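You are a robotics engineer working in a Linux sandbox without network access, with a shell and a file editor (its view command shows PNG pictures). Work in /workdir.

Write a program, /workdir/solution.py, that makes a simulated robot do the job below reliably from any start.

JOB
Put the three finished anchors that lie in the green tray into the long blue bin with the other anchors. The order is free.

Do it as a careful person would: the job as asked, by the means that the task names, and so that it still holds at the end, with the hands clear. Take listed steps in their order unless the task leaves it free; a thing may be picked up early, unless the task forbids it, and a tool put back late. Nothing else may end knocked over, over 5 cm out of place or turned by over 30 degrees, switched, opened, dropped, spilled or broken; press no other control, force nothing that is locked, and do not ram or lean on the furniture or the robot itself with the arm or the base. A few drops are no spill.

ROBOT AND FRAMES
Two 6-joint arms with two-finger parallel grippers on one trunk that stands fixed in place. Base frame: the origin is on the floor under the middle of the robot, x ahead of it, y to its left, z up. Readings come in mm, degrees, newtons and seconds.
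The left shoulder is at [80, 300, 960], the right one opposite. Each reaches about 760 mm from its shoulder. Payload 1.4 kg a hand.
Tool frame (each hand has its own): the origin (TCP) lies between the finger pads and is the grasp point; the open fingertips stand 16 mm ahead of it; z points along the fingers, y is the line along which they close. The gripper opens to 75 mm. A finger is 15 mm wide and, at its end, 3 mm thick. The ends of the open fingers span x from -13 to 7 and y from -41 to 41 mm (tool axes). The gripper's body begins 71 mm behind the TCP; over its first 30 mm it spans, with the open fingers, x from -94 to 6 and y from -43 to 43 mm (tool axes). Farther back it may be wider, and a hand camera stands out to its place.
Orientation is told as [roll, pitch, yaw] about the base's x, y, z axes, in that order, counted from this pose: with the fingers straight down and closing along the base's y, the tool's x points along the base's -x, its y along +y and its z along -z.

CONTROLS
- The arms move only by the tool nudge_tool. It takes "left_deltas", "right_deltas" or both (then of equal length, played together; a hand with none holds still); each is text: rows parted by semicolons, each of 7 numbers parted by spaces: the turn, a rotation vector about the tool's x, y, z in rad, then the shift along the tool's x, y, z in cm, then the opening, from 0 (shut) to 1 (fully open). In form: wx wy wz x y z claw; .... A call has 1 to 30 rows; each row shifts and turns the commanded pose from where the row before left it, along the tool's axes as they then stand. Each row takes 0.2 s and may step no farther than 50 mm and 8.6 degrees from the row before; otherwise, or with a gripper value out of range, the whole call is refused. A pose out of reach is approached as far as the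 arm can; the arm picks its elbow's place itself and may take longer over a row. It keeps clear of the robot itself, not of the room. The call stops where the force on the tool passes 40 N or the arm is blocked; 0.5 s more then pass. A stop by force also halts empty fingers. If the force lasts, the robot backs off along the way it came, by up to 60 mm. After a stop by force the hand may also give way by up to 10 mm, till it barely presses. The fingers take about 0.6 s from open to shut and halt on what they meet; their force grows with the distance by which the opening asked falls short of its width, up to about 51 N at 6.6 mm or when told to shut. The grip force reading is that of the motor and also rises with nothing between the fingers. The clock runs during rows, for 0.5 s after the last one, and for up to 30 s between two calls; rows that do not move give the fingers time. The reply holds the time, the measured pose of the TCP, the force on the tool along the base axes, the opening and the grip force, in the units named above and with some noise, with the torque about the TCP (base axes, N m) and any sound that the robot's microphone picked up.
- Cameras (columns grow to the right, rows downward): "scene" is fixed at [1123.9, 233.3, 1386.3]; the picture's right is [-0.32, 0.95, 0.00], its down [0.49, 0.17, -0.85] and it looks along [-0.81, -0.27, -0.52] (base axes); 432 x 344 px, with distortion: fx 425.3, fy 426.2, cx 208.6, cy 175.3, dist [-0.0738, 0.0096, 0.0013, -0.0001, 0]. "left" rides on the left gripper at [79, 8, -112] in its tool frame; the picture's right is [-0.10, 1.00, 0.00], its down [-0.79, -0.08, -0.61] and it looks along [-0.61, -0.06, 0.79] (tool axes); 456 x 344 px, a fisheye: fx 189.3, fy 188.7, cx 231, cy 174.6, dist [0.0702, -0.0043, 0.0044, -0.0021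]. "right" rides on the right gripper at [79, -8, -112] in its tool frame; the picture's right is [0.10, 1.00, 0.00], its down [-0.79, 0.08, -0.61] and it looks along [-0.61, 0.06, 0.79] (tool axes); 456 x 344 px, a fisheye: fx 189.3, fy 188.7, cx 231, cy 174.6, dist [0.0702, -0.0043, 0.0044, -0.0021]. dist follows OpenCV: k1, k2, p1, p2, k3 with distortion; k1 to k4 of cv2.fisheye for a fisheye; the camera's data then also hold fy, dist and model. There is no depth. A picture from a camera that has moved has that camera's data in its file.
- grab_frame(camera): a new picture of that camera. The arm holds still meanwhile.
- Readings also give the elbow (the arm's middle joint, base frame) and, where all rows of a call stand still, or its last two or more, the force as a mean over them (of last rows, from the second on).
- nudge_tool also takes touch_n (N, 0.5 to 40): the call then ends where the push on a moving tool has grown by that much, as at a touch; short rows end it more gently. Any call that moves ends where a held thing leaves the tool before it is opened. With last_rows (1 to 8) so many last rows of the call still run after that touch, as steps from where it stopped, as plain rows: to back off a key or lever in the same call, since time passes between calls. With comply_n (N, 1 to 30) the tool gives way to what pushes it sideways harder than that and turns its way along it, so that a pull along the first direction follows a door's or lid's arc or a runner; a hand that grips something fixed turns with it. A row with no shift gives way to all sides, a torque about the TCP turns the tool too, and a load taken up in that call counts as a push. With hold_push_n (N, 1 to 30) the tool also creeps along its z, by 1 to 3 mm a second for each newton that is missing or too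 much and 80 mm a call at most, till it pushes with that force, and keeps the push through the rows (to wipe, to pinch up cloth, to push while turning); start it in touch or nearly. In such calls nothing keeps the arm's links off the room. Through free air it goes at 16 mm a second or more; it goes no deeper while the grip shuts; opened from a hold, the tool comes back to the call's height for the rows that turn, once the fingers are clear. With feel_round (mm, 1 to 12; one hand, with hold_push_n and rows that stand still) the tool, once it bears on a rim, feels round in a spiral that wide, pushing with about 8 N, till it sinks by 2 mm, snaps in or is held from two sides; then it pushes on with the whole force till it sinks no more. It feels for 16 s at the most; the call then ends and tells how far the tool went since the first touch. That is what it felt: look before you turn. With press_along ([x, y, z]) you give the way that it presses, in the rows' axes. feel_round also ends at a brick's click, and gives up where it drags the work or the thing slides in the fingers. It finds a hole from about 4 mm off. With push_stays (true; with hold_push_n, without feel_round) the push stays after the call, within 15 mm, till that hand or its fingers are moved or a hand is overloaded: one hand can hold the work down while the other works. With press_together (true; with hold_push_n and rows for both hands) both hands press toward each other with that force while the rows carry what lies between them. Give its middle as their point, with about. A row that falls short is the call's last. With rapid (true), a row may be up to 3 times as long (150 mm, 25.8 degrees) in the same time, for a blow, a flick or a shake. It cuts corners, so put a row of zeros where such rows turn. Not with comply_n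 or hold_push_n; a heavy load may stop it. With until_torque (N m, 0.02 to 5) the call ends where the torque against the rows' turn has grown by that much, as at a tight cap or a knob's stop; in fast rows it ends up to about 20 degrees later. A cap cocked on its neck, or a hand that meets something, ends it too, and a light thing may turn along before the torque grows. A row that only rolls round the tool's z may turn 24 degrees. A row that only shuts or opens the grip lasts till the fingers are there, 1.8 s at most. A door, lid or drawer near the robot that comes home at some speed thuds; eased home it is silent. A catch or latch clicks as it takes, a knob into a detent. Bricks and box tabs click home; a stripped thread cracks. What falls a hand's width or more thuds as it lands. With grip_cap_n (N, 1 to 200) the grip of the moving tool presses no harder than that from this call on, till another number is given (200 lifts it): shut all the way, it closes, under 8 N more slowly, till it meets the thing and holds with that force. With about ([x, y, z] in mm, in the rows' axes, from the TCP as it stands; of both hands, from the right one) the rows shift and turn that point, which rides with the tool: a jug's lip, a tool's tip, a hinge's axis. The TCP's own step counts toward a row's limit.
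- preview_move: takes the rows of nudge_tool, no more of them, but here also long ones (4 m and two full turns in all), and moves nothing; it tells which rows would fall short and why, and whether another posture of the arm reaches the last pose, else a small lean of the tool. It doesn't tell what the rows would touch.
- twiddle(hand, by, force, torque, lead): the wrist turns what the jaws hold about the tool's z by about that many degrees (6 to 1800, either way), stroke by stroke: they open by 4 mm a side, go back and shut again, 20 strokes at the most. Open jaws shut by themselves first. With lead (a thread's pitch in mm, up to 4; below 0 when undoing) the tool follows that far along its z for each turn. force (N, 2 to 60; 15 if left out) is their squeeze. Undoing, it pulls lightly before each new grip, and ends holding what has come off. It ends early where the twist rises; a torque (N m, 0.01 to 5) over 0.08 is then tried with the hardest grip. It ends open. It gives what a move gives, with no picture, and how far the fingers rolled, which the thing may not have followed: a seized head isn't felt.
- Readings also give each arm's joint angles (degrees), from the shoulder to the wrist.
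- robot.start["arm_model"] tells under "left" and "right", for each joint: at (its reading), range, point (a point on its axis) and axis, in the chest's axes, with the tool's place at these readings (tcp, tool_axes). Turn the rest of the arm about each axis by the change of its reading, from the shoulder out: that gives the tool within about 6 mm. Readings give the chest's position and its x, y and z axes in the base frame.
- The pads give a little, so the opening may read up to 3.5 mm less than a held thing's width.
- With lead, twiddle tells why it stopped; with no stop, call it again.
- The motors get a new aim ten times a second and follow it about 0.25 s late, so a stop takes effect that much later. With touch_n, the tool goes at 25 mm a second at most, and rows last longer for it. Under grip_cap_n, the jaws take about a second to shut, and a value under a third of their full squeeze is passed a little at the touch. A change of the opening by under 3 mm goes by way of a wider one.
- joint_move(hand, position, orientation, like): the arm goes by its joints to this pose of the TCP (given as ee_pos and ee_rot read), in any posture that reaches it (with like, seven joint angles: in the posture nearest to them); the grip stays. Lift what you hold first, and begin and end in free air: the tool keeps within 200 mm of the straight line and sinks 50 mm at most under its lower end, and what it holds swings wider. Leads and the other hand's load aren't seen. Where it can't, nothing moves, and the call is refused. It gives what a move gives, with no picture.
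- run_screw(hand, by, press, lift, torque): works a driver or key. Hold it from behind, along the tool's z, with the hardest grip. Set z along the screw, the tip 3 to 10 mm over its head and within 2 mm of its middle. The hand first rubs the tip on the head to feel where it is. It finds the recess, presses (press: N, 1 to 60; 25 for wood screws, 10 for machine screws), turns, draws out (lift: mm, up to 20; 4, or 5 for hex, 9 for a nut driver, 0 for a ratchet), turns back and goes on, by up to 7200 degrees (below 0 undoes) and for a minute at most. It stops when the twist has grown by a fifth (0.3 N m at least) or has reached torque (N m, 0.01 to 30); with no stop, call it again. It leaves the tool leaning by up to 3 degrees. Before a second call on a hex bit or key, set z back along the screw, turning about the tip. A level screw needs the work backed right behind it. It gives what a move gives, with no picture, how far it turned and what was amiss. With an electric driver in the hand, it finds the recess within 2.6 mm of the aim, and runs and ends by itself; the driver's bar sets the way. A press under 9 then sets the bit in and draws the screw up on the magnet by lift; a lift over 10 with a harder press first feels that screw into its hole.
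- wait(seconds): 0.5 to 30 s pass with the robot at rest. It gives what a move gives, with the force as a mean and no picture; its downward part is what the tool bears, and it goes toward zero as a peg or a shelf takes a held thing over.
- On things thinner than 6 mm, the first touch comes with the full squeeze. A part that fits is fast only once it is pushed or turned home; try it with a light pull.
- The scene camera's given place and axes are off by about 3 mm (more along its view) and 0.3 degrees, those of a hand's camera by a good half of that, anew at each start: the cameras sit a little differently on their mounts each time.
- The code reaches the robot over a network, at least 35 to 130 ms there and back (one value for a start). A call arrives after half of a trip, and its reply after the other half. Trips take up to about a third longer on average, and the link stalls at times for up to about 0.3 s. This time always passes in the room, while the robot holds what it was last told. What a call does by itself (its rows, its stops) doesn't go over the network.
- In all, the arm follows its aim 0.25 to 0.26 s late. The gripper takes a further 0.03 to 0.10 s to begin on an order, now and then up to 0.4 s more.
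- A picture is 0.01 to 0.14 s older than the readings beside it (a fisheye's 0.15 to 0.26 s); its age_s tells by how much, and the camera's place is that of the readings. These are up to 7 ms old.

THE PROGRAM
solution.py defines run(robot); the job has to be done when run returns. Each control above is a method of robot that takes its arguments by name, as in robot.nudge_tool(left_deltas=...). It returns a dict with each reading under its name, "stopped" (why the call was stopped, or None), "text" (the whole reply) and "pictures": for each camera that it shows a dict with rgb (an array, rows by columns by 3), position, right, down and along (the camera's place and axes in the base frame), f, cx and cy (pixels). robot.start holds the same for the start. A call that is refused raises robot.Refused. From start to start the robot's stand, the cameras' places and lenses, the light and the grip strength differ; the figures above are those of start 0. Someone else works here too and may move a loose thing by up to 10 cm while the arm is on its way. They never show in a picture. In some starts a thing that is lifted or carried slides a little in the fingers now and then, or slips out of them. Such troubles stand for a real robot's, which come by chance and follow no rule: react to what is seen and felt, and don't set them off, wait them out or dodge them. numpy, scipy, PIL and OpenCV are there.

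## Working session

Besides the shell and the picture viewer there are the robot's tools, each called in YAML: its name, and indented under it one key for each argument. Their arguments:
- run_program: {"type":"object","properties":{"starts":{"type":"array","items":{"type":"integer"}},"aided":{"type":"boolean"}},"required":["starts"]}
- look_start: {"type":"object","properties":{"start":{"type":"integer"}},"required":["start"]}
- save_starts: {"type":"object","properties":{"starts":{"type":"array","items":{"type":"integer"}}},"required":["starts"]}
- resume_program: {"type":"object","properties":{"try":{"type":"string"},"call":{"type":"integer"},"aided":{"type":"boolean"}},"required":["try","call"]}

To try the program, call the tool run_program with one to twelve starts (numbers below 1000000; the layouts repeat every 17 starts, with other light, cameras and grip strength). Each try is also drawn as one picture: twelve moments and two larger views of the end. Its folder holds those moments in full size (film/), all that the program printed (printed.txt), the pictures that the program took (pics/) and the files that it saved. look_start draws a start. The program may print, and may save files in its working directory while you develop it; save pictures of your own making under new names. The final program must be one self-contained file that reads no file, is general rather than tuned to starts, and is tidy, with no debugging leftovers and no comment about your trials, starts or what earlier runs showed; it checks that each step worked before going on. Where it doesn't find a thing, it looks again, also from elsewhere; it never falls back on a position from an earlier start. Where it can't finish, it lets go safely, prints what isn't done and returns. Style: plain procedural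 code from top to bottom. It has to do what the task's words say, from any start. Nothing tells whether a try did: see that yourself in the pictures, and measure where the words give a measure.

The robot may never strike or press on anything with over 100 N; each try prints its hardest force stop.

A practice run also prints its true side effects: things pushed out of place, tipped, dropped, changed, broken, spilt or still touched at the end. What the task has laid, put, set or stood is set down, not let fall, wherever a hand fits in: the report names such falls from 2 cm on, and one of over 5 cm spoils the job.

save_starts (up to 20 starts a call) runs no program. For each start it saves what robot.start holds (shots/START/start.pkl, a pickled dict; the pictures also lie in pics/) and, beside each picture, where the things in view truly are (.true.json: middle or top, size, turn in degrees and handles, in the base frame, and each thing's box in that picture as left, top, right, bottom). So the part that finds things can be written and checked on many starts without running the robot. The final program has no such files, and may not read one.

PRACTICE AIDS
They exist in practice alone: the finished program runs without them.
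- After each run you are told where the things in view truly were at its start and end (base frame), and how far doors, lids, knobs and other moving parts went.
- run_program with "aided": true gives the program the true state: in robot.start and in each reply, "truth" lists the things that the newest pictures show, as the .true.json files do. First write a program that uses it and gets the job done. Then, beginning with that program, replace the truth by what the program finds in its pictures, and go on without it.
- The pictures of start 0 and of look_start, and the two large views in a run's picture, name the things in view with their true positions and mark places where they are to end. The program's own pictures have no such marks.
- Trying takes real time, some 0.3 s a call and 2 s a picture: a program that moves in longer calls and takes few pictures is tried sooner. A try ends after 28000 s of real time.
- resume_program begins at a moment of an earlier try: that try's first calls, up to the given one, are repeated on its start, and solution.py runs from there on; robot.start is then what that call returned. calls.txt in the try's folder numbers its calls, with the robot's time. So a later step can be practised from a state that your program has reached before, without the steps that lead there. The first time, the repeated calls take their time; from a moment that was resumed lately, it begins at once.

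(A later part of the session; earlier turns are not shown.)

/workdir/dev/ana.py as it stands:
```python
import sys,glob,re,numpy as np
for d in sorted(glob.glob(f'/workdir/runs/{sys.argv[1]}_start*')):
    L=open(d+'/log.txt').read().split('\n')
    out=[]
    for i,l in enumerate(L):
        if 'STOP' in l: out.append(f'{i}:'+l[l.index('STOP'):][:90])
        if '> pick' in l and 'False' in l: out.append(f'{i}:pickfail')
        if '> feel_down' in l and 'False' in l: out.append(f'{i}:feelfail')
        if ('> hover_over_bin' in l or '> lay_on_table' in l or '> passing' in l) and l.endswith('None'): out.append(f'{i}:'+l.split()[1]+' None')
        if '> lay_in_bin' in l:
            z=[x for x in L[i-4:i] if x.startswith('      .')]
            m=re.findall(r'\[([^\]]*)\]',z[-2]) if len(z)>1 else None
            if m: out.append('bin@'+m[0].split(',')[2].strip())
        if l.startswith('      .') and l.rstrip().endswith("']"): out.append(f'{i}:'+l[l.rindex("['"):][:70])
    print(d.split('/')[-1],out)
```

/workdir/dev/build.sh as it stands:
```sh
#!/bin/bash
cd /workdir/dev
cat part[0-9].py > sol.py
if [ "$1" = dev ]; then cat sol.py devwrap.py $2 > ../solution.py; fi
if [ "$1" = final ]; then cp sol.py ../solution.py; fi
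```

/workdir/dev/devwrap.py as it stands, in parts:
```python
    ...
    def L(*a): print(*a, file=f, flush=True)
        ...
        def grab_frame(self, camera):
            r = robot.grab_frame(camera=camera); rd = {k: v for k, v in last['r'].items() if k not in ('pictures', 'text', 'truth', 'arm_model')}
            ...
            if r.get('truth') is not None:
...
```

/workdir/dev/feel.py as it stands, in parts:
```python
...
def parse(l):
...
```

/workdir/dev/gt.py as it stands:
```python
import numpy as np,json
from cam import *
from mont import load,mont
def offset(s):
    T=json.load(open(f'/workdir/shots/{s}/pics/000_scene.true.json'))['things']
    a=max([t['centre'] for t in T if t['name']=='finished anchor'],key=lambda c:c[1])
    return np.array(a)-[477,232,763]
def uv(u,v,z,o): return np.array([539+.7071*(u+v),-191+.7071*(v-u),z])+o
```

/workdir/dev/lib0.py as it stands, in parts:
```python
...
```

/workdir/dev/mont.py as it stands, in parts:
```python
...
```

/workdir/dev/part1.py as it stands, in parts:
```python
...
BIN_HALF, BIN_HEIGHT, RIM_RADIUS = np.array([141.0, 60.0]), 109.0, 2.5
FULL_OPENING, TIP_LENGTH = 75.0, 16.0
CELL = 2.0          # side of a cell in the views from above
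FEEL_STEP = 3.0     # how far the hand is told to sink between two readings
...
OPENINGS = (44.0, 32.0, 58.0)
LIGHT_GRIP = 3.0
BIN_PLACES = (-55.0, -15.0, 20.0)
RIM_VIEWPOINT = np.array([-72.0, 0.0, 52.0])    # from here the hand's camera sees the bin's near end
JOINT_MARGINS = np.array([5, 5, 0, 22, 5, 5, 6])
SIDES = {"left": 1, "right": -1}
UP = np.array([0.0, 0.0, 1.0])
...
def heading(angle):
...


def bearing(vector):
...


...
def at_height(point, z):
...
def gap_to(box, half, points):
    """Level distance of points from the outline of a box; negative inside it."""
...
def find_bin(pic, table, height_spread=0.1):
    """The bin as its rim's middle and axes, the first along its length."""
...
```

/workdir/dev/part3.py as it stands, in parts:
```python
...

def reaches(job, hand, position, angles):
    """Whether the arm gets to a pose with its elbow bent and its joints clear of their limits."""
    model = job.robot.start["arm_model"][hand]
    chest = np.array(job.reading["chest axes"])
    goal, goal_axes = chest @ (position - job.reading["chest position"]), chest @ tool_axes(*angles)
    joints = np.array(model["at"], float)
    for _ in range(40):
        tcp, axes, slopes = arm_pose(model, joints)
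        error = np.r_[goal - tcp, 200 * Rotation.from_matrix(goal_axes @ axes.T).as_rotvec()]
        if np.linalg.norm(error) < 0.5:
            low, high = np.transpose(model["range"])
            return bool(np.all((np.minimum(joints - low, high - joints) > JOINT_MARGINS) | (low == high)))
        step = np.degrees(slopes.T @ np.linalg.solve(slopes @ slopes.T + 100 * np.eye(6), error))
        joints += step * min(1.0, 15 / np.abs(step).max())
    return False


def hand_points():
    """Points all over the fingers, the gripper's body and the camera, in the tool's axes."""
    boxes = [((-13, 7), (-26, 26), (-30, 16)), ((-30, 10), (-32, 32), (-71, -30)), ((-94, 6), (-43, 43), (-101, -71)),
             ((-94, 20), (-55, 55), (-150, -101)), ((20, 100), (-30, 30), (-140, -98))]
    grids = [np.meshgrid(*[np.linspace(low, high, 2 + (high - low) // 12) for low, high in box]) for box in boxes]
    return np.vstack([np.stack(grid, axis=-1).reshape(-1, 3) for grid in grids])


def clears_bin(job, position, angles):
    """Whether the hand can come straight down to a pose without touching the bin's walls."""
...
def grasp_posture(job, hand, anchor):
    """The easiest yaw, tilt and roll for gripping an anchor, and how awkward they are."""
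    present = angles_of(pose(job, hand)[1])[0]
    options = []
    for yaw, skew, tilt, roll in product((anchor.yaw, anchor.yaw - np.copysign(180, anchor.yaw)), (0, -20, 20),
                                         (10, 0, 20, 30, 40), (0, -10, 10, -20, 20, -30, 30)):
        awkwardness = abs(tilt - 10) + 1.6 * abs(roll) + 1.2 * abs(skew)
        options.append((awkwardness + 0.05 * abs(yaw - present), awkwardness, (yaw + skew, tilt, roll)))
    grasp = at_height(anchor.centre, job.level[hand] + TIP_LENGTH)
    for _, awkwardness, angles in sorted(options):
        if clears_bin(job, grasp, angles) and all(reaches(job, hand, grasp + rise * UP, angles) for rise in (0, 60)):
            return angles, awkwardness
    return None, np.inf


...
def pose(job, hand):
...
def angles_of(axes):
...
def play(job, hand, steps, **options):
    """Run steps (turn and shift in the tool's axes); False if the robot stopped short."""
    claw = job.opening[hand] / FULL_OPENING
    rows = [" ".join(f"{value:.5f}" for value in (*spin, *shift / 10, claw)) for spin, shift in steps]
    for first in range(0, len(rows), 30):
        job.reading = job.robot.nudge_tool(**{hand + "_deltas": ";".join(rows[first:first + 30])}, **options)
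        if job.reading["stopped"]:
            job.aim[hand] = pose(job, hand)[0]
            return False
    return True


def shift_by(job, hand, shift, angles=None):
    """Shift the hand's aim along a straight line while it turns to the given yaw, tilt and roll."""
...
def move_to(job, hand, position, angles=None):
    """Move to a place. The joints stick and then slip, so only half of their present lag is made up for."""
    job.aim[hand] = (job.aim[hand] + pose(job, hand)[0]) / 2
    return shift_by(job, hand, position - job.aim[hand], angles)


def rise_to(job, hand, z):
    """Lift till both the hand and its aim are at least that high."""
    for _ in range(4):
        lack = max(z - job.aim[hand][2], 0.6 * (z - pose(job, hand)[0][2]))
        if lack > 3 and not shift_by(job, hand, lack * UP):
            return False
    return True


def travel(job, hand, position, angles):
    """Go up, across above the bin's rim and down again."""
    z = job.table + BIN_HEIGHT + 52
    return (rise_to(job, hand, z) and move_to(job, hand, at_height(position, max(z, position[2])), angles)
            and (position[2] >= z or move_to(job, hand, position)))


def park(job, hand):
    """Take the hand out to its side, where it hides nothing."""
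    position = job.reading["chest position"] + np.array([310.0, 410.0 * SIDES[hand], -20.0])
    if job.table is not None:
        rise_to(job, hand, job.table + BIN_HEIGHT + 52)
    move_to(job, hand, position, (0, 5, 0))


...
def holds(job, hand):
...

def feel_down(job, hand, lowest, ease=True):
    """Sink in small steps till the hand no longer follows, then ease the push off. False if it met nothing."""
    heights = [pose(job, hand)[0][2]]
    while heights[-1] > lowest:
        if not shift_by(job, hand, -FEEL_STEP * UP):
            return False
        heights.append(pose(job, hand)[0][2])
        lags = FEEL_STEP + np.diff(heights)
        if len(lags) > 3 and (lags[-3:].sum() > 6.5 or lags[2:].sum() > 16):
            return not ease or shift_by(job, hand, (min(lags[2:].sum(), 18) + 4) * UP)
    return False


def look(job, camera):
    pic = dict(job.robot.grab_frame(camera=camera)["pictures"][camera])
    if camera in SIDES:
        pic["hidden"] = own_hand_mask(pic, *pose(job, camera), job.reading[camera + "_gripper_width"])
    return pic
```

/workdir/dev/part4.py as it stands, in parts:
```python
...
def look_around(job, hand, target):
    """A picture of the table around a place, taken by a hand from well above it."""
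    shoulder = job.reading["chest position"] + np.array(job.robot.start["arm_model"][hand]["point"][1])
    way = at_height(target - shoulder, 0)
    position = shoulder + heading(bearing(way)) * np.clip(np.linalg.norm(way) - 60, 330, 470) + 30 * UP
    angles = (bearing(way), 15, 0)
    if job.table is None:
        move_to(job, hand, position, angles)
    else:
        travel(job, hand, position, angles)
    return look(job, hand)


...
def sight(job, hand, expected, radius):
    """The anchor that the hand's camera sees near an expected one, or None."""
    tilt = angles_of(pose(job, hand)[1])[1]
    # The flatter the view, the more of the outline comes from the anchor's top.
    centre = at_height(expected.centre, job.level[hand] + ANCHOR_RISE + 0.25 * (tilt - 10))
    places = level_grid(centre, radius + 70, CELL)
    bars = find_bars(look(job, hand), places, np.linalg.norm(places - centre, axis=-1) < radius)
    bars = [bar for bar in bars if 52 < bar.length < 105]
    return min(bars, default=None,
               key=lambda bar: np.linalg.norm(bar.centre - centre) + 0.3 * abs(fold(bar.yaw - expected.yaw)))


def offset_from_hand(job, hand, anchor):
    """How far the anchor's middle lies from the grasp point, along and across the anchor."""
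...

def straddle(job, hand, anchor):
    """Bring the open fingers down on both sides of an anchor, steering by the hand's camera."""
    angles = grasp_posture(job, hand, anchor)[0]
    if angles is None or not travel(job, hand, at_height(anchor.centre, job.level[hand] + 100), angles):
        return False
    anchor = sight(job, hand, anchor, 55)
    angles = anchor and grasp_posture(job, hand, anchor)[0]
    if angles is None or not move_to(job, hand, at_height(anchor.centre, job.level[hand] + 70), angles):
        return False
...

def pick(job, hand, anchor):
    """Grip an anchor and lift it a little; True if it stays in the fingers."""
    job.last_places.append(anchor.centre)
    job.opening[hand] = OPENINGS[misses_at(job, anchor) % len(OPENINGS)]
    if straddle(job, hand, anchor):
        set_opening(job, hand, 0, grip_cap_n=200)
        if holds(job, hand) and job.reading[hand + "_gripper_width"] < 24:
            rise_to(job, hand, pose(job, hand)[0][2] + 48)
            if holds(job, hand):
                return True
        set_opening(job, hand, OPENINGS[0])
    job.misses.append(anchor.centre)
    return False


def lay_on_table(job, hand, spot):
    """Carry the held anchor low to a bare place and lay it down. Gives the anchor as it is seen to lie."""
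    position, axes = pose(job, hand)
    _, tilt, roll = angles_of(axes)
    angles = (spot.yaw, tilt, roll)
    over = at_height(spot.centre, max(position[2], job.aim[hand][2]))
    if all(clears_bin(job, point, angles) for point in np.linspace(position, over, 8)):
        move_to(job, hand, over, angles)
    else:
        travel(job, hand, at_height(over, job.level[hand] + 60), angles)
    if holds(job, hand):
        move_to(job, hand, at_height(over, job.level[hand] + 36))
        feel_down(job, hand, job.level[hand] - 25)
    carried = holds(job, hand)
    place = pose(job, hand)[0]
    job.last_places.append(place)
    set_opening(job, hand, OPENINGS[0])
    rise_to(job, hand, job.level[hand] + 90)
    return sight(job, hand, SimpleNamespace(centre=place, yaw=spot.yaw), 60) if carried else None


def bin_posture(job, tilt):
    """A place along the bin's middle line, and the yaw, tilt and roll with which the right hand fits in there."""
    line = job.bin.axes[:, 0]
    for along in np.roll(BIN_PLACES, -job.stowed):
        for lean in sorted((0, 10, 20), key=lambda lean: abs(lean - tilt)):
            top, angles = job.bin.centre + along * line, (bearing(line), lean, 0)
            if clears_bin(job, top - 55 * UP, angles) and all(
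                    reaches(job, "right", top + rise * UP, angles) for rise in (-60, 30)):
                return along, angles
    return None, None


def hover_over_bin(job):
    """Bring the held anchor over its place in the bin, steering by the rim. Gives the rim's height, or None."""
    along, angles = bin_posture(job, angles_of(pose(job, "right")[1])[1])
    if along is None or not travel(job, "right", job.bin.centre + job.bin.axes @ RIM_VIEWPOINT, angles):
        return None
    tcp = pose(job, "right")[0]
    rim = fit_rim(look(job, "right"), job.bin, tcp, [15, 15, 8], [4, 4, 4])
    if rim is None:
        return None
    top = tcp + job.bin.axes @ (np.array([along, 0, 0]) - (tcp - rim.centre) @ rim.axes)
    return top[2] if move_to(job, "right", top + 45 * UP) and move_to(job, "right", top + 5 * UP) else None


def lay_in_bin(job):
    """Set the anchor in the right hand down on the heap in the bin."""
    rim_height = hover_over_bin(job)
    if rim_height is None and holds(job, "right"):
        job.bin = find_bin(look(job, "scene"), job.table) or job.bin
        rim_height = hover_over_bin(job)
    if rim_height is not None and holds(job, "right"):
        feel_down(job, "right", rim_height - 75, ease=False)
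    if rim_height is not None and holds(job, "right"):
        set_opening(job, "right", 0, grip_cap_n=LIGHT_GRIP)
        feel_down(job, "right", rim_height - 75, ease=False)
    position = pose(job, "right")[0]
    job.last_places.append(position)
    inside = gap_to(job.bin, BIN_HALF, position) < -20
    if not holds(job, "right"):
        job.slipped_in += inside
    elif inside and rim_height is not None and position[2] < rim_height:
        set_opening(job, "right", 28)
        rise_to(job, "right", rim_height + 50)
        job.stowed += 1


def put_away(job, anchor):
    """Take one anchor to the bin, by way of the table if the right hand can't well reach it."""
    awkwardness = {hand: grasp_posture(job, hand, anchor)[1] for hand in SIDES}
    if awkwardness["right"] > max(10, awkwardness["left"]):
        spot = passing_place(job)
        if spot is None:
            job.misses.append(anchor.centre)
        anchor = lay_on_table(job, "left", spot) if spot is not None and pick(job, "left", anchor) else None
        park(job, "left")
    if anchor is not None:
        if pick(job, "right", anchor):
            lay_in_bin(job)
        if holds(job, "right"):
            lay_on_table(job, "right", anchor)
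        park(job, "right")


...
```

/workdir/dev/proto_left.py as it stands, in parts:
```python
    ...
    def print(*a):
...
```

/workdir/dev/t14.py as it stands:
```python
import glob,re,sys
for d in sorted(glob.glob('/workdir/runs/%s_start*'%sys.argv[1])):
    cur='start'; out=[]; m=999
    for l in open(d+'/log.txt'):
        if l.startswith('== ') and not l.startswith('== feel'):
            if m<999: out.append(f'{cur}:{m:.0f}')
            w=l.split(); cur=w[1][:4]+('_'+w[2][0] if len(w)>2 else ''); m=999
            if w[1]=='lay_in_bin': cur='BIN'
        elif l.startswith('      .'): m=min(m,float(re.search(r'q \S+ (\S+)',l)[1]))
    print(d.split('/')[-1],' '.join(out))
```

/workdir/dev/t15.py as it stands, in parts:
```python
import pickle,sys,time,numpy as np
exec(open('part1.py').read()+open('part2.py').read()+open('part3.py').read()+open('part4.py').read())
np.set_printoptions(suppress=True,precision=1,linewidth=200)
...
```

```bash
cd /workdir/dev; cat t12.py; cat t9.py
```

```text
import pickle,glob,cv2,numpy as np, sol as S
from lib0 import pose
from collections import defaultdict
np.set_printoptions(suppress=True,precision=1,linewidth=200)
st=defaultdict(list)
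for d in glob.glob('../runs/009_*')+glob.glob('../runs/010_*'):
    D=pickle.load(open(d+'/D.pkl','rb'))
    for k,(c,p,T,r) in enumerate(D):
        if c=='scene': continue
        P,R=pose(r,c); 
        A=[t for t in T if t['name']=='finished anchor' and 'centre' in t and t['centre'][2]<770 and t['centre'][1]>-60]
        if not A or r[c+'_gripper_width']<25: continue
        t=min(A,key=lambda t:np.linalg.norm(np.array(t['centre'][:2])-P[:2])); C=np.array(t['centre'])
        if np.linalg.norm((C-P)[:2])>30 or P[2]>780: continue
        p['hidden']=S.own_hand_mask(p,P,R,r[c+'_gripper_width'])
        yaw,tilt,_=S.angles_of(R); row=[]
        for h in (11,14,17):
            g=S.level_grid(S.at_height(P,P[2]-17+h),90,2)
            B=S.find_bars(p,g,np.linalg.norm(g-g[45,45],axis=-1)<40)
            if not B: break
            b=B[0]; row+=[(b.centre-C)@S.heading(yaw),b.length]
        else: st[(c,int(round(tilt/10)*10))].append(row+[(b.centre-C)@S.heading(yaw+90),P[2]])
for k,v in sorted(st.items()): v=np.array(v); print(k,len(v),v.mean(0),v.std(0))
import pickle,glob,cv2,numpy as np, sol as S,time,json
from mont import mont,load
from lib0 import pose
import gt
np.set_printoptions(suppress=True,precision=1,linewidth=200)
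from collections import defaultdict
st=defaultdict(list); ims=[]
for s in range(6,18):
    D=pickle.load(open(f'../runs/006_start{s}/D.pkl','rb'))
    for k,(tag,c,p,T,r) in enumerate(D):
        if tag not in('high','hover'): continue
        P,R=pose(r,'left'); p['hidden']=S.own_hand_mask(p,P,R,r['left_gripper_width'])
        A=[t for t in T if t['name']=='finished anchor']
        t=min(A,key=lambda t:np.linalg.norm(np.array(t['centre'][:2])-P[:2]))
        g=S.level_grid(np.array([*P[:2],763]),110,2)
        B=S.find_bars(p,g,np.linalg.norm(g-g[55,55],axis=-1)<45)
        if s==8 and k%10<3:
            im=p['rgb'][:,:,::-1].copy(); im[p['hidden']>0,2]=120; ims.append(im)
        if not B: print('none',s,k); continue
        b=min(B,key=lambda b:np.linalg.norm(b.centre-t['centre']))
        e=(b.centre-t['centre'])@S.turn([0,0,b.yaw])
        st[(k//10,k%10)].append([e[0],e[1],S.fold(b.yaw-t['yaw']),b.length,b.score*100,len(B)])
for k,v in st.items():
    v=np.array(v); print(k,'min',v.min(0),'max',v.max(0))
cv2.imwrite('v.png',mont(ims[:6],3))
v=[]
for s in list(range(34))+[45,46,50]:
    p=load(s)['pictures']['scene']; T=json.load(open(f'/workdir/shots/{s}/pics/000_scene.true.json'))['things']
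    tr=S.find_tray(p,750); g=S.level_grid(S.at_height(tr.centre,763),180,2)
    t0=time.process_time(); B=S.find_bars(p,g,S.gap_to(tr,S.TRAY_HALF,g)<-4)
    if len(B)!=3: print(s,[(b.centre[:2].round().tolist(),round(b.length),round(b.score,2)) for b in B[3:]])
    for b in B:
        t=min([t for t in T if t['name']=='finished anchor'],key=lambda t:np.linalg.norm(b.centre-t['centre']))
        e=(b.centre-t['centre'])@S.turn([0,0,b.yaw]); v.append([e[0],e[1],S.fold(b.yaw-t['yaw']),b.length,b.score*100])
v=np.array(v); print(v.min(0),v.mean(0),v.max(0),time.process_time()-t0)
```

```bash
cd /workdir; cat > dev/tray.py <<'EOF'
import glob,re,sys,numpy as np
for d in sorted(glob.glob('/workdir/runs/%s_start*'%sys.argv[1])):
    v=[[float(x) for x in re.search(r'box\[(.*)\] yaw (\S+)',l)[1].split()][:2]+[float(re.search(r'yaw (\S+)',l)[1])] for l in open(d+'/log.txt') if l.startswith('  > find_tray pic 7') and 'box' in l]
    v=np.array(v); print(d.split('/')[-1],[tuple(x) for x in np.diff(v,axis=0).round().astype(int).tolist()])
EOF
python dev/tray.py 012
```

```text
012_start18 [(0, 1, 0), (1, 1, 0), (0, 0, 0)]
012_start19 [(0, 0, 0), (1, 0, 0), (0, 0, 0)]
012_start20 [(0, 0, 0), (0, 0, 0), (0, 0, 0)]
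012_start21 [(0, 0, 0), (0, 0, 0), (0, 0, 0)]
012_start22 [(6, 4, -2), (28, -8, 1), (0, 0, 0), (0, 0, 0), (1, 0, 0)]
012_start23 [(0, 0, 0), (0, 0, 0), (0, 0, 0)]
012_start24 [(2, 1, 0), (-1, 1, 0), (0, 0, 0)]
012_start25 [(0, -1, 0), (1, 0, 0), (1, -1, 0)]
```

```bash
cd /workdir/dev; mkdir -p bak1; cp part*.py bak1/; python - <<'EOF'
import re
def sub(f,a,b):
    s=open(f).read(); assert s.count(a)==1,(f,a,s.count(a)); open(f,'w').write(s.replace(a,b))
sub('part1.py','''LIGHT_GRIP = 3.0
BIN_PLACES = (-55.0, -15.0, 20.0)
''','''FULL_GRIP, LIGHT_GRIP = 200.0, 5.0
BIN_PLACES = (-60.0, -20.0, 15.0)               # along the bin, from its middle
''')
sub('part1.py','''JOINT_MARGINS = np.array([5, 5, 0, 22, 5, 5, 6])
''','''JOINT_MARGINS = np.array([5, 5, 0, 43, 5, 5, 6])    # a nearly straight arm strays far from its readings
''')
sub('part3.py','''def hand_points():''','''def drawn_in(job, hand, position, angles):
    """The place that the arm reaches with the least level shift toward its shoulder."""
    inward = heading(bearing(shoulder_of(job, hand) - position))
    nearer = (position + shift * inward for shift in range(0, 130, 8))
    return next((place for place in nearer if reaches(job, hand, place, angles)), position)


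def hand_points():''')
sub('part3.py','''def reaches(job''','''def shoulder_of(job, hand):
    return job.reading["chest position"] + np.array(job.robot.start["arm_model"][hand]["point"][1])


def reaches(job''')
sub('part3.py','''(10, 0, 20, 30, 40), (0, -10''','''(10, 0, 20, 25, 30, 35, 40), (0, -10''')
sub('part3.py','''        if job.reading["stopped"]:
            job.aim[hand] = pose(job, hand)[0]
            return False
    return True
''','''        if job.reading["stopped"]:
            break
    if job.reading["stopped"] or np.linalg.norm(job.aim[hand] - pose(job, hand)[0]) > 45:
        job.aim[hand] = pose(job, hand)[0]
        return False
    return True
''')
sub('part3.py','''    """Lift till both the hand and its aim are at least that high."""
    for _ in range(4):
        lack = max(z - job.aim[hand][2], 0.6 * (z - pose(job, hand)[0][2]))
        if lack > 3 and not shift_by(job, hand, lack * UP):
            return False
    return True
''','''    """Lift till both the hand and its aim are at least that high, drawing in if the arm would straighten."""
    position, axes = pose(job, hand)
    top = at_height(position, z)
    inward = drawn_in(job, hand, top, angles_of(axes)) - top
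    for _ in range(4):
        lack = max(z - job.aim[hand][2], 0.6 * (z - pose(job, hand)[0][2]))
        if lack > 3 and not shift_by(job, hand, lack * UP + inward):
            return False
        inward = np.zeros(3)
    return True
''')
sub('part3.py','''    """Go up, across above the bin's rim and down again."""
    z = job.table + BIN_HEIGHT + 52
    return (rise_to(job, hand, z) and move_to(job, hand, at_height(position, max(z, position[2])), angles)
            and (position[2] >= z or move_to(job, hand, position)))
''','''    """Go up, across above the bin's rim and down again, as near to a place as the arm well reaches."""
    z = job.table + TRAVEL_HEIGHT
    above = drawn_in(job, hand, at_height(position, max(z, position[2])), angles)
    return (rise_to(job, hand, z) and move_to(job, hand, above, angles)
            and (position[2] > z - 5 or move_to(job, hand, drawn_in(job, hand, position, angles))))
''')
sub('part3.py','''rise_to(job, hand, job.table + BIN_HEIGHT + 52)''','''rise_to(job, hand, job.table + TRAVEL_HEIGHT)''')
sub('part1.py','''CELL = 2.0 ''','''TRAVEL_HEIGHT = BIN_HEIGHT + 52
CELL = 2.0 ''')
sub('part3.py','''def feel_down(job, hand, lowest, ease=True):''','''def feel_down(job, hand, lowest):''')
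sub('part3.py','''return not ease or shift_by(''','''return shift_by(''')
sub('part3.py','''def look(job, camera):''','''def set_down(job, hand, lowest):
    """Lower the held anchor till it rests. The light grip lets it swing flat when one end touches first."""
    set_opening(job, hand, 0, grip_cap_n=LIGHT_GRIP)
    rests = holds(job, hand) and feel_down(job, hand, lowest)
    if not rests:
        set_opening(job, hand, 0, grip_cap_n=FULL_GRIP)
    return rests


def look(job, camera):''')
s=open('part4.py').read()
s=s.replace('''    shoulder = job.reading["chest position"] + np.array(job.robot.start["arm_model"][hand]["point"][1])
''','''    shoulder = shoulder_of(job, hand)
''')
s=s.replace('''        move_to(job, hand, position, angles)
    else:''','''        move_to(job, hand, drawn_in(job, hand, position, angles), angles)
    else:''')
s=s.replace('52 < bar.length < 105','44 < bar.length < 105').replace('grip_cap_n=200','grip_cap_n=FULL_GRIP')
a=s.index('def straddle'); b=s.index('def pick')
s=s[:a]+'''def line_up(job, hand, anchor):
    """Steer the hand by its camera to just above an anchor. Gives the anchor as it is seen there, or None."""
    for attempt in range(5):
        if not move_to(job, hand, at_height(anchor.centre, job.level[hand] + 52)):
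            return None
        anchor = sight(job, hand, anchor, 30)
        if anchor is None or np.all(offset_from_hand(job, hand, anchor) < (9 + attempt, 5 + attempt)):
            return anchor
    return None


def straddle(job, hand, anchor):
    """Bring the open fingers down on both sides of an anchor, till their tips touch what it lies on."""
    angles = grasp_posture(job, hand, anchor)[0]
    if angles is None or not travel(job, hand, at_height(anchor.centre, job.level[hand] + 100), angles):
        return False
    anchor = sight(job, hand, anchor, 55)
    angles = anchor and grasp_posture(job, hand, anchor)[0]
    if angles is None or not move_to(job, hand, at_height(anchor.centre, job.level[hand] + 72), angles):
        return False
    opening = job.opening[hand]
    for _ in range(3):
        anchor = line_up(job, hand, anchor)
        if anchor is None or not (shift_by(job, hand, -10 * UP) and feel_down(job, hand, job.level[hand] - 25)):
            return False
        if abs(angles[2]) > 5:
            # A rolled hand touches with one finger first; a narrower opening lets the other come lower.
            set_opening(job, hand, 26)
            feel_down(job, hand, job.level[hand] - 25)
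        job.level[hand] = pose(job, hand)[0][2] - TIP_LENGTH - 1
        anchor = sight(job, hand, anchor, 35)
        if anchor is None:
            return False
        if np.all(offset_from_hand(job, hand, anchor) < (15, 13)):
            return True
        rise_to(job, hand, job.level[hand] + 58)
        set_opening(job, hand, opening)
    return False


'''+s[b:]
s=s.replace('''        move_to(job, hand, at_height(over, job.level[hand] + 36))
        feel_down(job, hand, job.level[hand] - 25)
''','''        move_to(job, hand, at_height(over, job.level[hand] + 40))
        set_down(job, hand, job.level[hand] - 25)
''')
a=s.index('def bin_posture'); b=s.index('def hover_over_bin')
s=s[:a]+'''def bin_posture(job, held_tilt):
    """A place along the bin's middle line, and the yaw, tilt and roll with which the right hand fits in there."""
    line = job.bin.axes[:, 0]
    leans = sorted(product((10, 20, 0, 30), (0, 10, -10, 15, -15)),
                   key=lambda lean: abs(lean[0] - held_tilt) + 0.5 * abs(lean[1]))
    for along, lean in product(np.roll(BIN_PLACES, -job.stowed), leans):
        top, angles = job.bin.centre + along * line, (bearing(line), *lean)
        if clears_bin(job, top - 45 * UP, angles) and all(
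                reaches(job, "right", top + rise * UP, angles) for rise in (-45, 48)):
            return along, angles
    return None, None


'''+s[b:]
a=s.index('def lay_in_bin'); b=s.index('def put_away')
s=s[:a]+'''def lay_in_bin(job):
    """Set the anchor in the right hand down on the heap in the bin."""
    rim_height = hover_over_bin(job)
    if rim_height is None and holds(job, "right"):
        job.bin = find_bin(look(job, "scene"), job.table) or job.bin
        rim_height = hover_over_bin(job)
    rests = rim_height is not None and holds(job, "right") and set_down(job, "right", rim_height - 75)
    position = pose(job, "right")[0]
    job.last_places.append(position)
    inside = gap_to(job.bin, BIN_HALF, position) < -20
    if not holds(job, "right"):
        job.slipped_in += inside
    elif rests and inside and position[2] < rim_height:
        set_opening(job, "right", 28)
        rise_to(job, "right", rim_height + 48)
        job.stowed += 1
    else:
        set_opening(job, "right", 0, grip_cap_n=FULL_GRIP)


'''+s[b:]
open('part4.py','w').write(s)
EOF
cat > hook_fall.py <<'EOF'

def HOOK(G, L):
    so, rt = G['set_opening'], G['rise_to']; st = {'known': [], 'b': None, 'first': None, 'heap': None}
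    def A(job):
        T = job.robot.grab_frame(camera='right')['truth']
        return [np.array([*t['centre'], t.get('tilt', 0)], float) for t in T if t['name'] == 'finished anchor' and 'centre' in t]
    def set_opening(job, hand, opening, **k):
        if hand == 'right' and k.get('grip_cap_n', 200) < 200:
            a = A(job); p = pose(job, hand)[0]; a.sort(key=lambda x: np.linalg.norm(x[:3] - p)); st['heap'] = a[1:]; st['first'] = a[0]
        if hand == 'right' and opening == 28:
            a = A(job); p = pose(job, hand)[0]; a.sort(key=lambda x: np.linalg.norm(x[:3] - p))
            st['b'] = (a[0], p); st['known'] += a[1:]
        so(job, hand, opening, **k)
    def rise_to(job, hand, z):
        o = rt(job, hand, z)
        if st['b'] is not None:
            b, p = st['b']; st['b'] = None; al = A(job)
            a = [x for x in al if all(np.linalg.norm(x[:3] - k[:3]) > 6 for k in st['known'])]
            if a:
                x = min(a, key=lambda x: np.linalg.norm(x[:2] - b[:2]))
                sh = sorted([round(min(np.linalg.norm(y[:3] - h[:3]) for y in al)) for h in st['heap'] if np.linalg.norm((h[:3]-p)[:2])<70])
                L('FALL carried', st['first'], 'tcp', p, 'held', b, 'rest', x, 'fall', b[2] - x[2], 'heap', sh)
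        return o
    G['set_opening'], G['rise_to'] = set_opening, rise_to
EOF
./build.sh dev hook_fall.py; python -c "import ast;ast.parse(open('../solution.py').read())"
```

```text
(no output)
```

run_program:
  starts: [22,23,19,25,20,18]
  aided: true

```text
start 22: the program ran to its end; ended at 338 s after 333 calls; force stops 0; side effects: none; picture: runs/015_start22/film.png
truly, at the start (base frame, mm): finished anchor middle [513.0, 197.0, 763.0], turned -134.0 degrees; finished anchor middle [552.0, 156.0, 763.0], turned 45.0 degrees; finished anchor middle [590.0, 108.0, 763.0], turned 98.0 degrees; finished anchor middle [469.0, -186.0, 781.0], turned 136.0 degrees; finished anchor middle [515.0, -228.0, 791.0], turned 95.0 degrees; finished anchor middle [512.0, -230.0, 773.0], turned -120.0 degrees; finished anchor middle [487.0, -174.0, 791.0], turned 1.0 degrees; finished anchor middle [529.0, -201.0, 798.0], turned 166.0 degrees; finished anchor middle [553.0, -245.0, 793.0], turned 6.0 degrees; finished anchor middle [490.0, -184.0, 763.0], turned -131.0 degrees; finished anchor middle [563.0, -228.0, 806.0], turned -134.0 degrees; finished anchor middle [500.0, -157.0, 784.0], turned 60.0 degrees; finished anchor middle [563.0, -236.0, 784.0], turned -164.0 degrees; finished anchor middle [549.0, -179.0, 806.0], turned 52.0 degrees; blue fabric bin middle [574.0, -226.0, 806.0], turned -135.0 degrees; finished anchor middle [589.0, -299.0, 798.0], turned -146.0 degrees
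truly, at the end (base frame, mm): finished anchor middle [542.0, -181.0, 815.0], turned -133.0 degrees; finished anchor middle [592.0, -234.0, 812.0], turned 40.0 degrees; finished anchor middle [555.0, -218.0, 806.0], turned 89.0 degrees; finished anchor middle [514.0, -229.0, 790.0], turned 106.0 degrees; finished anchor middle [469.0, -186.0, 781.0], turned 134.0 degrees; finished anchor middle [549.0, -235.0, 805.0], turned 42.0 degrees; finished anchor middle [552.0, -244.0, 793.0], turned 2.0 degrees; finished anchor middle [486.0, -174.0, 790.0], turned 1.0 degrees; finished anchor middle [588.0, -300.0, 797.0], turned -144.0 degrees; finished anchor middle [526.0, -202.0, 794.0], turned -174.0 degrees; finished anchor middle [599.0, -270.0, 807.0], turned 52.0 degrees; finished anchor middle [613.0, -301.0, 789.0], turned -2.0 degrees; finished anchor middle [499.0, -157.0, 783.0], turned 56.0 degrees; blue fabric bin middle [574.0, -226.0, 806.0], turned -135.0 degrees; finished anchor middle [600.0, -266.0, 788.0], turned -132.0 degrees; finished anchor middle [550.0, -175.0, 803.0], turned 49.0 degrees
Done: 3 anchors set down in the bin, 0 slipped into it.

start 23: the program ran to its end; ended at 361 s after 338 calls; force stops 0; side effects: none; picture: runs/015_start23/film.png
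truly, at the start (base frame, mm): finished anchor middle [477.0, 232.0, 763.0], turned -134.0 degrees; finished anchor middle [517.0, 191.0, 763.0], turned 45.0 degrees; finished anchor middle [554.0, 143.0, 763.0], turned 98.0 degrees; finished anchor middle [479.0, -193.0, 791.0], turned 95.0 degrees; finished anchor middle [477.0, -195.0, 773.0], turned -120.0 degrees; finished anchor middle [518.0, -210.0, 793.0], turned 6.0 degrees; finished anchor middle [433.0, -151.0, 781.0], turned 136.0 degrees; finished anchor middle [494.0, -166.0, 798.0], turned 166.0 degrees; finished anchor middle [553.0, -263.0, 798.0], turned -146.0 degrees; finished anchor middle [528.0, -192.0, 806.0], turned -134.0 degrees; finished anchor middle [452.0, -138.0, 791.0], turned 1.0 degrees; finished anchor middle [528.0, -200.0, 784.0], turned -164.0 degrees; finished anchor middle [549.0, -257.0, 763.0], turned -123.0 degrees; finished anchor middle [563.0, -234.0, 809.0], turned 52.0 degrees; finished anchor middle [455.0, -149.0, 763.0], turned -131.0 degrees; blue fabric bin middle [539.0, -191.0, 806.0], turned -135.0 degrees
truly, at the end (base frame, mm): finished anchor middle [487.0, -171.0, 808.0], turned 165.0 degrees; finished anchor middle [554.0, -214.0, 810.0], turned 103.0 degrees; finished anchor middle [530.0, -182.0, 809.0], turned -139.0 degrees; finished anchor middle [479.0, -193.0, 790.0], turned 105.0 degrees; finished anchor middle [553.0, -264.0, 797.0], turned -145.0 degrees; finished anchor middle [516.0, -208.0, 793.0], turned 3.0 degrees; finished anchor middle [433.0, -150.0, 781.0], turned 135.0 degrees; finished anchor middle [549.0, -257.0, 763.0], turned -123.0 degrees; finished anchor middle [506.0, -182.0, 804.0], turned -146.0 degrees; finished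 anchor middle [577.0, -266.0, 789.0], turned -2.0 degrees; finished anchor middle [564.0, -234.0, 808.0], turned 51.0 degrees; finished anchor middle [493.0, -165.0, 796.0], turned 172.0 degrees; finished anchor middle [450.0, -139.0, 790.0], turned 0.0 degrees; finished anchor middle [527.0, -200.0, 783.0], turned -167.0 degrees; finished anchor middle [564.0, -231.0, 788.0], turned -133.0 degrees; finished anchor middle [455.0, -149.0, 763.0], turned -131.0 degrees
Done: 3 anchors set down in the bin, 0 slipped into it.

start 19: the program ran to its end; ended at 341 s after 335 calls; force stops 0; side effects: none; picture: runs/015_start19/film.png
truly, at the start (base frame, mm): finished anchor middle [513.0, 197.0, 763.0], turned -134.0 degrees; finished anchor middle [552.0, 156.0, 763.0], turned 45.0 degrees; finished anchor middle [590.0, 108.0, 763.0], turned 98.0 degrees; finished anchor middle [515.0, -228.0, 791.0], turned 95.0 degrees; finished anchor middle [469.0, -186.0, 781.0], turned 136.0 degrees; finished anchor middle [563.0, -228.0, 806.0], turned -134.0 degrees; finished anchor middle [589.0, -299.0, 798.0], turned -146.0 degrees; blue fabric bin middle [574.0, -226.0, 806.0], turned -135.0 degrees; finished anchor middle [525.0, -141.0, 805.0], turned 72.0 degrees; finished anchor middle [599.0, -269.0, 809.0], turned 52.0 degrees; finished anchor middle [599.0, -266.0, 788.0], turned -133.0 degrees; green checking tray middle [552.0, 156.0, 758.0], turned -135.0 degrees; finished anchor middle [631.0, -229.0, 802.0], turned -118.0 degrees; finished anchor middle [622.0, -234.0, 790.0], turned -110.0 degrees; steel sleeve middle [621.0, -155.0, 757.0], turned 33.0 degrees; steel sleeve middle [648.0, -156.0, 757.0], turned 41.0 degrees
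truly, at the end (base frame, mm): finished anchor middle [514.0, -211.0, 796.0], turned -177.0 degrees; finished anchor middle [587.0, -241.0, 819.0], turned 50.0 degrees; finished anchor middle [515.0, -229.0, 790.0], turned 100.0 degrees; finished anchor middle [468.0, -186.0, 781.0], turned 134.0 degrees; finished anchor middle [588.0, -300.0, 798.0], turned -144.0 degrees; finished anchor middle [599.0, -270.0, 807.0], turned 49.0 degrees; blue fabric bin middle [574.0, -226.0, 806.0], turned -135.0 degrees; finished anchor middle [599.0, -266.0, 788.0], turned -133.0 degrees; green checking tray middle [556.0, 151.0, 758.0], turned -135.0 degrees; finished anchor middle [674.0, -285.0, 786.0], turned -30.0 degrees; red box lid middle [717.0, -454.0, 819.0], turned -138.0 degrees; red gift box middle [717.0, -454.0, 791.0], turned -138.0 degrees; steel sleeve middle [621.0, -155.0, 757.0], turned 33.0 degrees
Done: 3 anchors set down in the bin, 0 slipped into it.

start 25: the program ran to its end; ended at 328 s after 321 calls; force stops 0; side effects: none; picture: runs/015_start25/film.png
truly, at the start (base frame, mm): finished anchor middle [513.0, 197.0, 763.0], turned -134.0 degrees; finished anchor middle [552.0, 156.0, 763.0], turned 45.0 degrees; finished anchor middle [590.0, 108.0, 763.0], turned 98.0 degrees; finished anchor middle [515.0, -228.0, 791.0], turned 95.0 degrees; finished anchor middle [469.0, -186.0, 781.0], turned 136.0 degrees; finished anchor middle [487.0, -174.0, 791.0], turned 1.0 degrees; finished anchor middle [529.0, -201.0, 798.0], turned 166.0 degrees; finished anchor middle [553.0, -245.0, 793.0], turned 6.0 degrees; finished anchor middle [563.0, -228.0, 806.0], turned -134.0 degrees; finished anchor middle [589.0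, -299.0, 798.0], turned -146.0 degrees; blue fabric bin middle [574.0, -226.0, 806.0], turned -135.0 degrees; finished anchor middle [525.0, -141.0, 805.0], turned 72.0 degrees; finished anchor middle [599.0, -269.0, 809.0], turned 52.0 degrees; finished anchor middle [599.0, -266.0, 788.0], turned -133.0 degrees; finished anchor middle [612.0, -301.0, 789.0], turned -1.0 degrees; green checking tray middle [552.0, 156.0, 758.0], turned -135.0 degrees
truly, at the end (base frame, mm): finished anchor middle [515.0, -213.0, 796.0], turned -79.0 degrees; finished anchor middle [590.0, -244.0, 821.0], turned 51.0 degrees; finished anchor middle [514.0, -228.0, 790.0], turned 102.0 degrees; finished anchor middle [468.0, -186.0, 781.0], turned 137.0 degrees; finished anchor middle [486.0, -174.0, 790.0], turned 0.0 degrees; finished anchor middle [552.0, -245.0, 793.0], turned 3.0 degrees; finished anchor middle [588.0, -300.0, 798.0], turned -144.0 degrees; finished anchor middle [529.0, -201.0, 797.0], turned 167.0 degrees; finished anchor middle [561.0, -229.0, 806.0], turned -136.0 degrees; finished anchor middle [598.0, -270.0, 808.0], turned 49.0 degrees; finished anchor middle [612.0, -301.0, 789.0], turned -2.0 degrees; blue fabric bin middle [574.0, -226.0, 806.0], turned -135.0 degrees; finished anchor middle [599.0, -266.0, 788.0], turned -133.0 degrees; finished anchor middle [642.0, -323.0, 786.0], turned 115.0 degrees; green checking tray middle [553.0, 154.0, 758.0], turned -135.0 degrees; finished anchor middle [674.0, -285.0, 786.0], turned -30.0 degrees
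Done: 3 anchors set down in the bin, 0 slipped into it.

start 20: the program ran to its end; ended at 358 s after 341 calls; force stops 0; side effects: none; picture: runs/015_start20/film.png
truly, at the start (base frame, mm): finished anchor middle [477.0, 232.0, 763.0], turned -134.0 degrees; finished anchor middle [517.0, 191.0, 763.0], turned 45.0 degrees; finished anchor middle [554.0, 143.0, 763.0], turned 98.0 degrees; finished anchor middle [479.0, -193.0, 791.0], turned 95.0 degrees; finished anchor middle [433.0, -151.0, 781.0], turned 136.0 degrees; finished anchor middle [553.0, -263.0, 798.0], turned -146.0 degrees; finished anchor middle [494.0, -166.0, 798.0], turned 166.0 degrees; finished anchor middle [528.0, -192.0, 806.0], turned -134.0 degrees; finished anchor middle [452.0, -138.0, 791.0], turned 1.0 degrees; finished anchor middle [563.0, -234.0, 809.0], turned 52.0 degrees; blue fabric bin middle [539.0, -191.0, 806.0], turned -135.0 degrees; finished anchor middle [564.0, -231.0, 788.0], turned -133.0 degrees; finished anchor middle [577.0, -265.0, 789.0], turned -1.0 degrees; green checking tray middle [516.0, 191.0, 758.0], turned -135.0 degrees; finished anchor middle [514.0, -144.0, 806.0], turned 52.0 degrees; finished anchor middle [489.0, -106.0, 805.0], turned 72.0 degrees
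truly, at the end (base frame, mm): finished anchor middle [479.0, -176.0, 796.0], turned -90.0 degrees; finished anchor middle [547.0, -204.0, 819.0], turned 22.0 degrees; finished anchor middle [533.0, -173.0, 809.0], turned -159.0 degrees; finished anchor middle [479.0, -193.0, 790.0], turned 101.0 degrees; finished anchor middle [553.0, -265.0, 797.0], turned -144.0 degrees; finished anchor middle [516.0, -208.0, 793.0], turned 1.0 degrees; finished anchor middle [433.0, -151.0, 781.0], turned 134.0 degrees; finished anchor middle [524.0, -191.0, 804.0], turned -144.0 degrees; finished anchor middle [494.0, -166.0, 796.0], turned 171.0 degrees; finished anchor middle [577.0, -265.0, 789.0], turned -1.0 degrees; finished anchor middle [563.0, -235.0, 807.0], turned 48.0 degrees; finished anchor middle [450.0, -139.0, 790.0], turned 1.0 degrees; finished anchor middle [564.0, -231.0, 788.0], turned -133.0 degrees; blue fabric bin middle [539.0, -191.0, 806.0], turned -135.0 degrees; finished anchor middle [607.0, -288.0, 786.0], turned 115.0 degrees; finished anchor middle [570.0, -214.0, 792.0], turned 93.0 degrees
Done: 3 anchors set down in the bin, 0 slipped into it.

start 18: the program ran to its end; ended at 377 s after 350 calls; force stops 0; side effects: none; picture: runs/015_start18/film.png
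truly, at the start (base frame, mm): finished anchor middle [442.0, 197.0, 763.0], turned -134.0 degrees; finished anchor middle [481.0, 156.0, 763.0], turned 45.0 degrees; finished anchor middle [519.0, 108.0, 763.0], turned 98.0 degrees; finished anchor middle [444.0, -228.0, 791.0], turned 95.0 degrees; finished anchor middle [482.0, -245.0, 793.0], turned 6.0 degrees; finished anchor middle [493.0, -228.0, 806.0], turned -134.0 degrees; finished anchor middle [458.0, -201.0, 798.0], turned 166.0 degrees; finished anchor middle [398.0, -186.0, 781.0], turned 136.0 degrees; finished anchor middle [518.0, -299.0, 798.0], turned -146.0 degrees; finished anchor middle [492.0, -236.0, 784.0], turned -164.0 degrees; finished anchor middle [417.0, -174.0, 791.0], turned 1.0 degrees; finished anchor middle [528.0, -269.0, 809.0], turned 52.0 degrees; blue fabric bin middle [503.0, -226.0, 806.0], turned -135.0 degrees; finished anchor middle [478.0, -179.0, 806.0], turned 52.0 degrees; finished anchor middle [528.0, -266.0, 788.0], turned -133.0 degrees; finished anchor middle [535.0, -250.0, 792.0], turned 92.0 degrees
truly, at the end (base frame, mm): finished anchor middle [499.0, -212.0, 811.0], turned -109.0 degrees; finished anchor middle [515.0, -243.0, 821.0], turned -128.0 degrees; finished anchor middle [455.0, -199.0, 806.0], turned 112.0 degrees; finished anchor middle [444.0, -228.0, 790.0], turned 98.0 degrees; finished anchor middle [518.0, -300.0, 797.0], turned -144.0 degrees; finished anchor middle [441.0, -230.0, 773.0], turned -120.0 degrees; finished anchor middle [481.0, -244.0, 793.0], turned 1.0 degrees; finished anchor middle [398.0, -186.0, 781.0], turned 133.0 degrees; finished anchor middle [492.0, -227.0, 805.0], turned -138.0 degrees; finished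 anchor middle [528.0, -270.0, 807.0], turned 53.0 degrees; finished anchor middle [542.0, -301.0, 789.0], turned -2.0 degrees; finished anchor middle [416.0, -174.0, 790.0], turned 1.0 degrees; finished anchor middle [529.0, -266.0, 788.0], turned -134.0 degrees; blue fabric bin middle [504.0, -226.0, 806.0], turned -135.0 degrees; finished anchor middle [420.0, -184.0, 763.0], turned -132.0 degrees; finished anchor middle [535.0, -250.0, 792.0], turned 93.0 degrees
Done: 3 anchors set down in the bin, 0 slipped into it.
```

```bash
cd /workdir/dev; python t14.py 015; python tray.py 015; python ana.py 015; grep -h FALL ../runs/015_*/log.txt | cut -c1-200
```

```text
015_start18 start:107 pick_l:49 lay__l:71 pick_r:64 BIN:62 pick_l:87 lay__l:74 pick_r:64 BIN:61 pick_l:67 lay__l:72 pick_r:62 BIN:58 pick_l:45 pick_l:46
015_start19 start:107 pick_l:52 lay__l:54 pick_r:51 BIN:50 pick_l:47 lay__l:81 pick_r:54 BIN:47 pick_l:50 lay__l:65 pick_r:53 BIN:47
015_start20 start:107 pick_l:67 lay__l:62 pick_r:51 BIN:50 pick_l:46 lay__l:75 pick_r:53 BIN:51 pick_l:51 lay__l:57 pick_r:49 BIN:49
015_start22 start:107 pick_l:53 lay__l:57 pick_r:57 BIN:59 pick_l:46 lay__l:83 pick_r:55 BIN:50 pick_l:45 lay__l:69 pick_r:58 BIN:46
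015_start23 start:107 pick_l:76 lay__l:72 pick_r:51 BIN:56 pick_l:47 lay__l:84 pick_r:50 BIN:56 pick_l:52 lay__l:69 pick_r:47 BIN:54
015_start25 start:107 pick_l:48 lay__l:55 pick_r:54 BIN:58 pick_l:50 lay__l:80 pick_r:56 BIN:53 pick_l:49 lay__l:68 pick_r:58 BIN:52
015_start18 [(0, 2, 0), (1, 1, 0), (1, -2, 0), (0, 0, 0), (0, 0, 0)]
015_start19 [(0, -1, 0), (0, -1, 1), (4, -4, -1)]
015_start20 [(0, 0, 0), (0, 0, 0), (0, 0, 0)]
015_start22 [(6, 3, -2), (0, 0, 1), (0, 0, -1)]
015_start23 [(0, 0, 0), (0, 0, 0), (1, -2, 0)]
015_start25 [(0, 0, 0), (0, -1, 0), (1, -1, 0)]
015_start18 ['bin@823.2', 'bin@896.6', 'bin@897.4', '493:pickfail', '520:pickfail']
015_start19 ['bin@902.6', 'bin@829.3', 'bin@833.8']
015_start20 ['bin@833.4', 'bin@901.7', 'bin@902.8']
015_start22 ['bin@898.9', 'bin@897.9', 'bin@896.9']
015_start23 ['bin@896.0', 'bin@896.6', 'bin@892.6']
015_start25 ['bin@895.6', 'bin@899.3', 'bin@896.7']
FALL carried [ 461. -189.  860.   86.] tcp [ 468.5 -190.   822.8] held [ 465. -186.  819.   87.] rest [ 455. -199.  807.   71.] fall 12.0 heap [0, 0, 1, 1, 1, 1, 1, 1, 7, 9, 12, 16]
FALL carried [ 490. -219.  860.   86.] tcp [ 494.1 -222.4  826.3] held [ 491. -220.  821.   82.] rest [ 496. -217.  816.   70.] fall 5.0 heap [0, 0, 0, 0, 0, 0, 1, 1, 1, 1, 1, 1, 17]
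FALL carried [ 515. -244.  861.   87.] tcp [ 516.8 -244.9  828.6] held [ 515. -244.  822.   87.] rest [ 515. -243.  821.   88.] fall 1.0 heap [0, 0, 0, 0, 0, 0, 0, 0, 1, 1, 1, 8, 20]
FALL carried [ 536. -185.  862.   87.] tcp [ 537.2 -187.1  838.8] held [ 534. -185.  829.   82.] rest [ 563. -185.  790.   89.] fall 39.0 heap [0, 0, 0, 0, 0, 0, 0, 1, 1, 1, 2, 23]
FALL carried [ 563. -214.  862.   85.] tcp [ 569.4 -213.2  826.6] held [ 568. -211.  816.   87.] rest [ 567. -211.  810.   88.] fall 6.0 heap [0, 0, 0, 0, 0, 0, 1, 1, 1, 1, 3, 26, 31]
FALL carried [ 588. -239.  864.   97.] tcp [ 591.  -240.9  832.5] held [ 589. -238.  822.   93.] rest [ 587. -241.  819.   93.] fall 3.0 heap [0, 0, 0, 0, 0, 1, 1, 1, 1, 3, 5, 21, 32]
FALL carried [ 500. -150.  869.   88.] tcp [ 499.4 -148.9  833.8] held [ 500. -149.  826.   81.] rest [ 479. -176.  796.  119.] fall 30.0 heap [0, 0, 0, 1, 1, 1, 1, 2, 2, 2, 2, 29]
FALL carried [ 527. -177.  863.   85.] tcp [ 526.1 -178.   830. ] held [ 524. -176.  822.   85.] rest [ 533. -173.  810.  120.] fall 12.0 heap [0, 0, 0, 0, 0, 0, 0, 0, 1, 1, 1, 30]
FALL carried [ 550. -200.  865.   89.] tcp [ 552.5 -203.5  831.3] held [ 550. -201.  823.   88.] rest [ 547. -204.  819.   86.] fall 4.0 heap [0, 0, 0, 0, 1, 1, 1, 1, 1, 1, 1, 3, 22]
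FALL carried [ 537. -188.  859.   87.] tcp [ 537.7 -186.5  827.7] held [ 541. -187.  822.   75.] rest [ 544. -183.  817.   74.] fall 5.0 heap [0, 0, 0, 1, 1, 1, 1, 2, 4, 4, 5, 22]
FALL carried [ 567. -216.  862.   86.] tcp [ 564.2 -212.7  825.3] held [ 569. -215.  818.  106.] rest [ 557. -218.  807.   95.] fall 11.0 heap [0, 0, 0, 0, 1, 1, 1, 1, 1, 2, 12, 21, 31]
FALL carried [ 589. -240.  861.   87.] tcp [ 585.5 -239.4  829.8] held [ 589. -240.  823.   91.] rest [ 592. -234.  812.  101.] fall 11.0 heap [0, 0, 0, 0, 1, 1, 1, 1, 1, 2, 2, 4, 22]
FALL carried [ 501. -155.  862.   86.] tcp [ 499.8 -155.3  828.8] held [ 503. -154.  825.   77.] rest [ 492. -168.  812.  119.] fall 13.0 heap [0, 0, 0, 0, 1, 1, 1, 1, 1, 2, 3, 3]
FALL carried [ 528. -183.  862.   86.] tcp [ 530.8 -180.1  820. ] held [ 534. -180.  820.  113.] rest [ 531. -180.  809.  122.] fall 11.0 heap [0, 0, 0, 1, 1, 1, 1, 1, 1, 2, 8, 13, 31]
FALL carried [ 555. -209.  862.   87.] tcp [ 550.8 -209.   823.6] held [ 556. -210.  821.   94.] rest [ 554. -214.  810.  115.] fall 11.0 heap [0, 0, 0, 0, 0, 0, 0, 0, 1, 1, 1, 2, 22]
FALL carried [ 536. -190.  859.   88.] tcp [ 534.2 -190.4  835.4] held [ 536. -190.  828.   88.] rest [ 515. -213.  796.  120.] fall 32.0 heap [0, 0, 0, 0, 0, 0, 1, 1, 1, 1, 2, 29]
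FALL carried [ 562. -220.  862.   85.] tcp [ 560.2 -217.6  831. ] held [ 564. -219.  823.   86.] rest [ 574. -211.  811.   95.] fall 12.0 heap [0, 0, 0, 0, 0, 0, 0, 0, 0, 1, 17, 31]
FALL carried [ 587. -244.  861.   97.] tcp [ 588.7 -244.9  831.4] held [ 590. -244.  824.   97.] rest [ 590. -244.  821.   92.] fall 3.0 heap [0, 0, 0, 0, 0, 0, 1, 1, 1, 1, 2, 3, 21]
```

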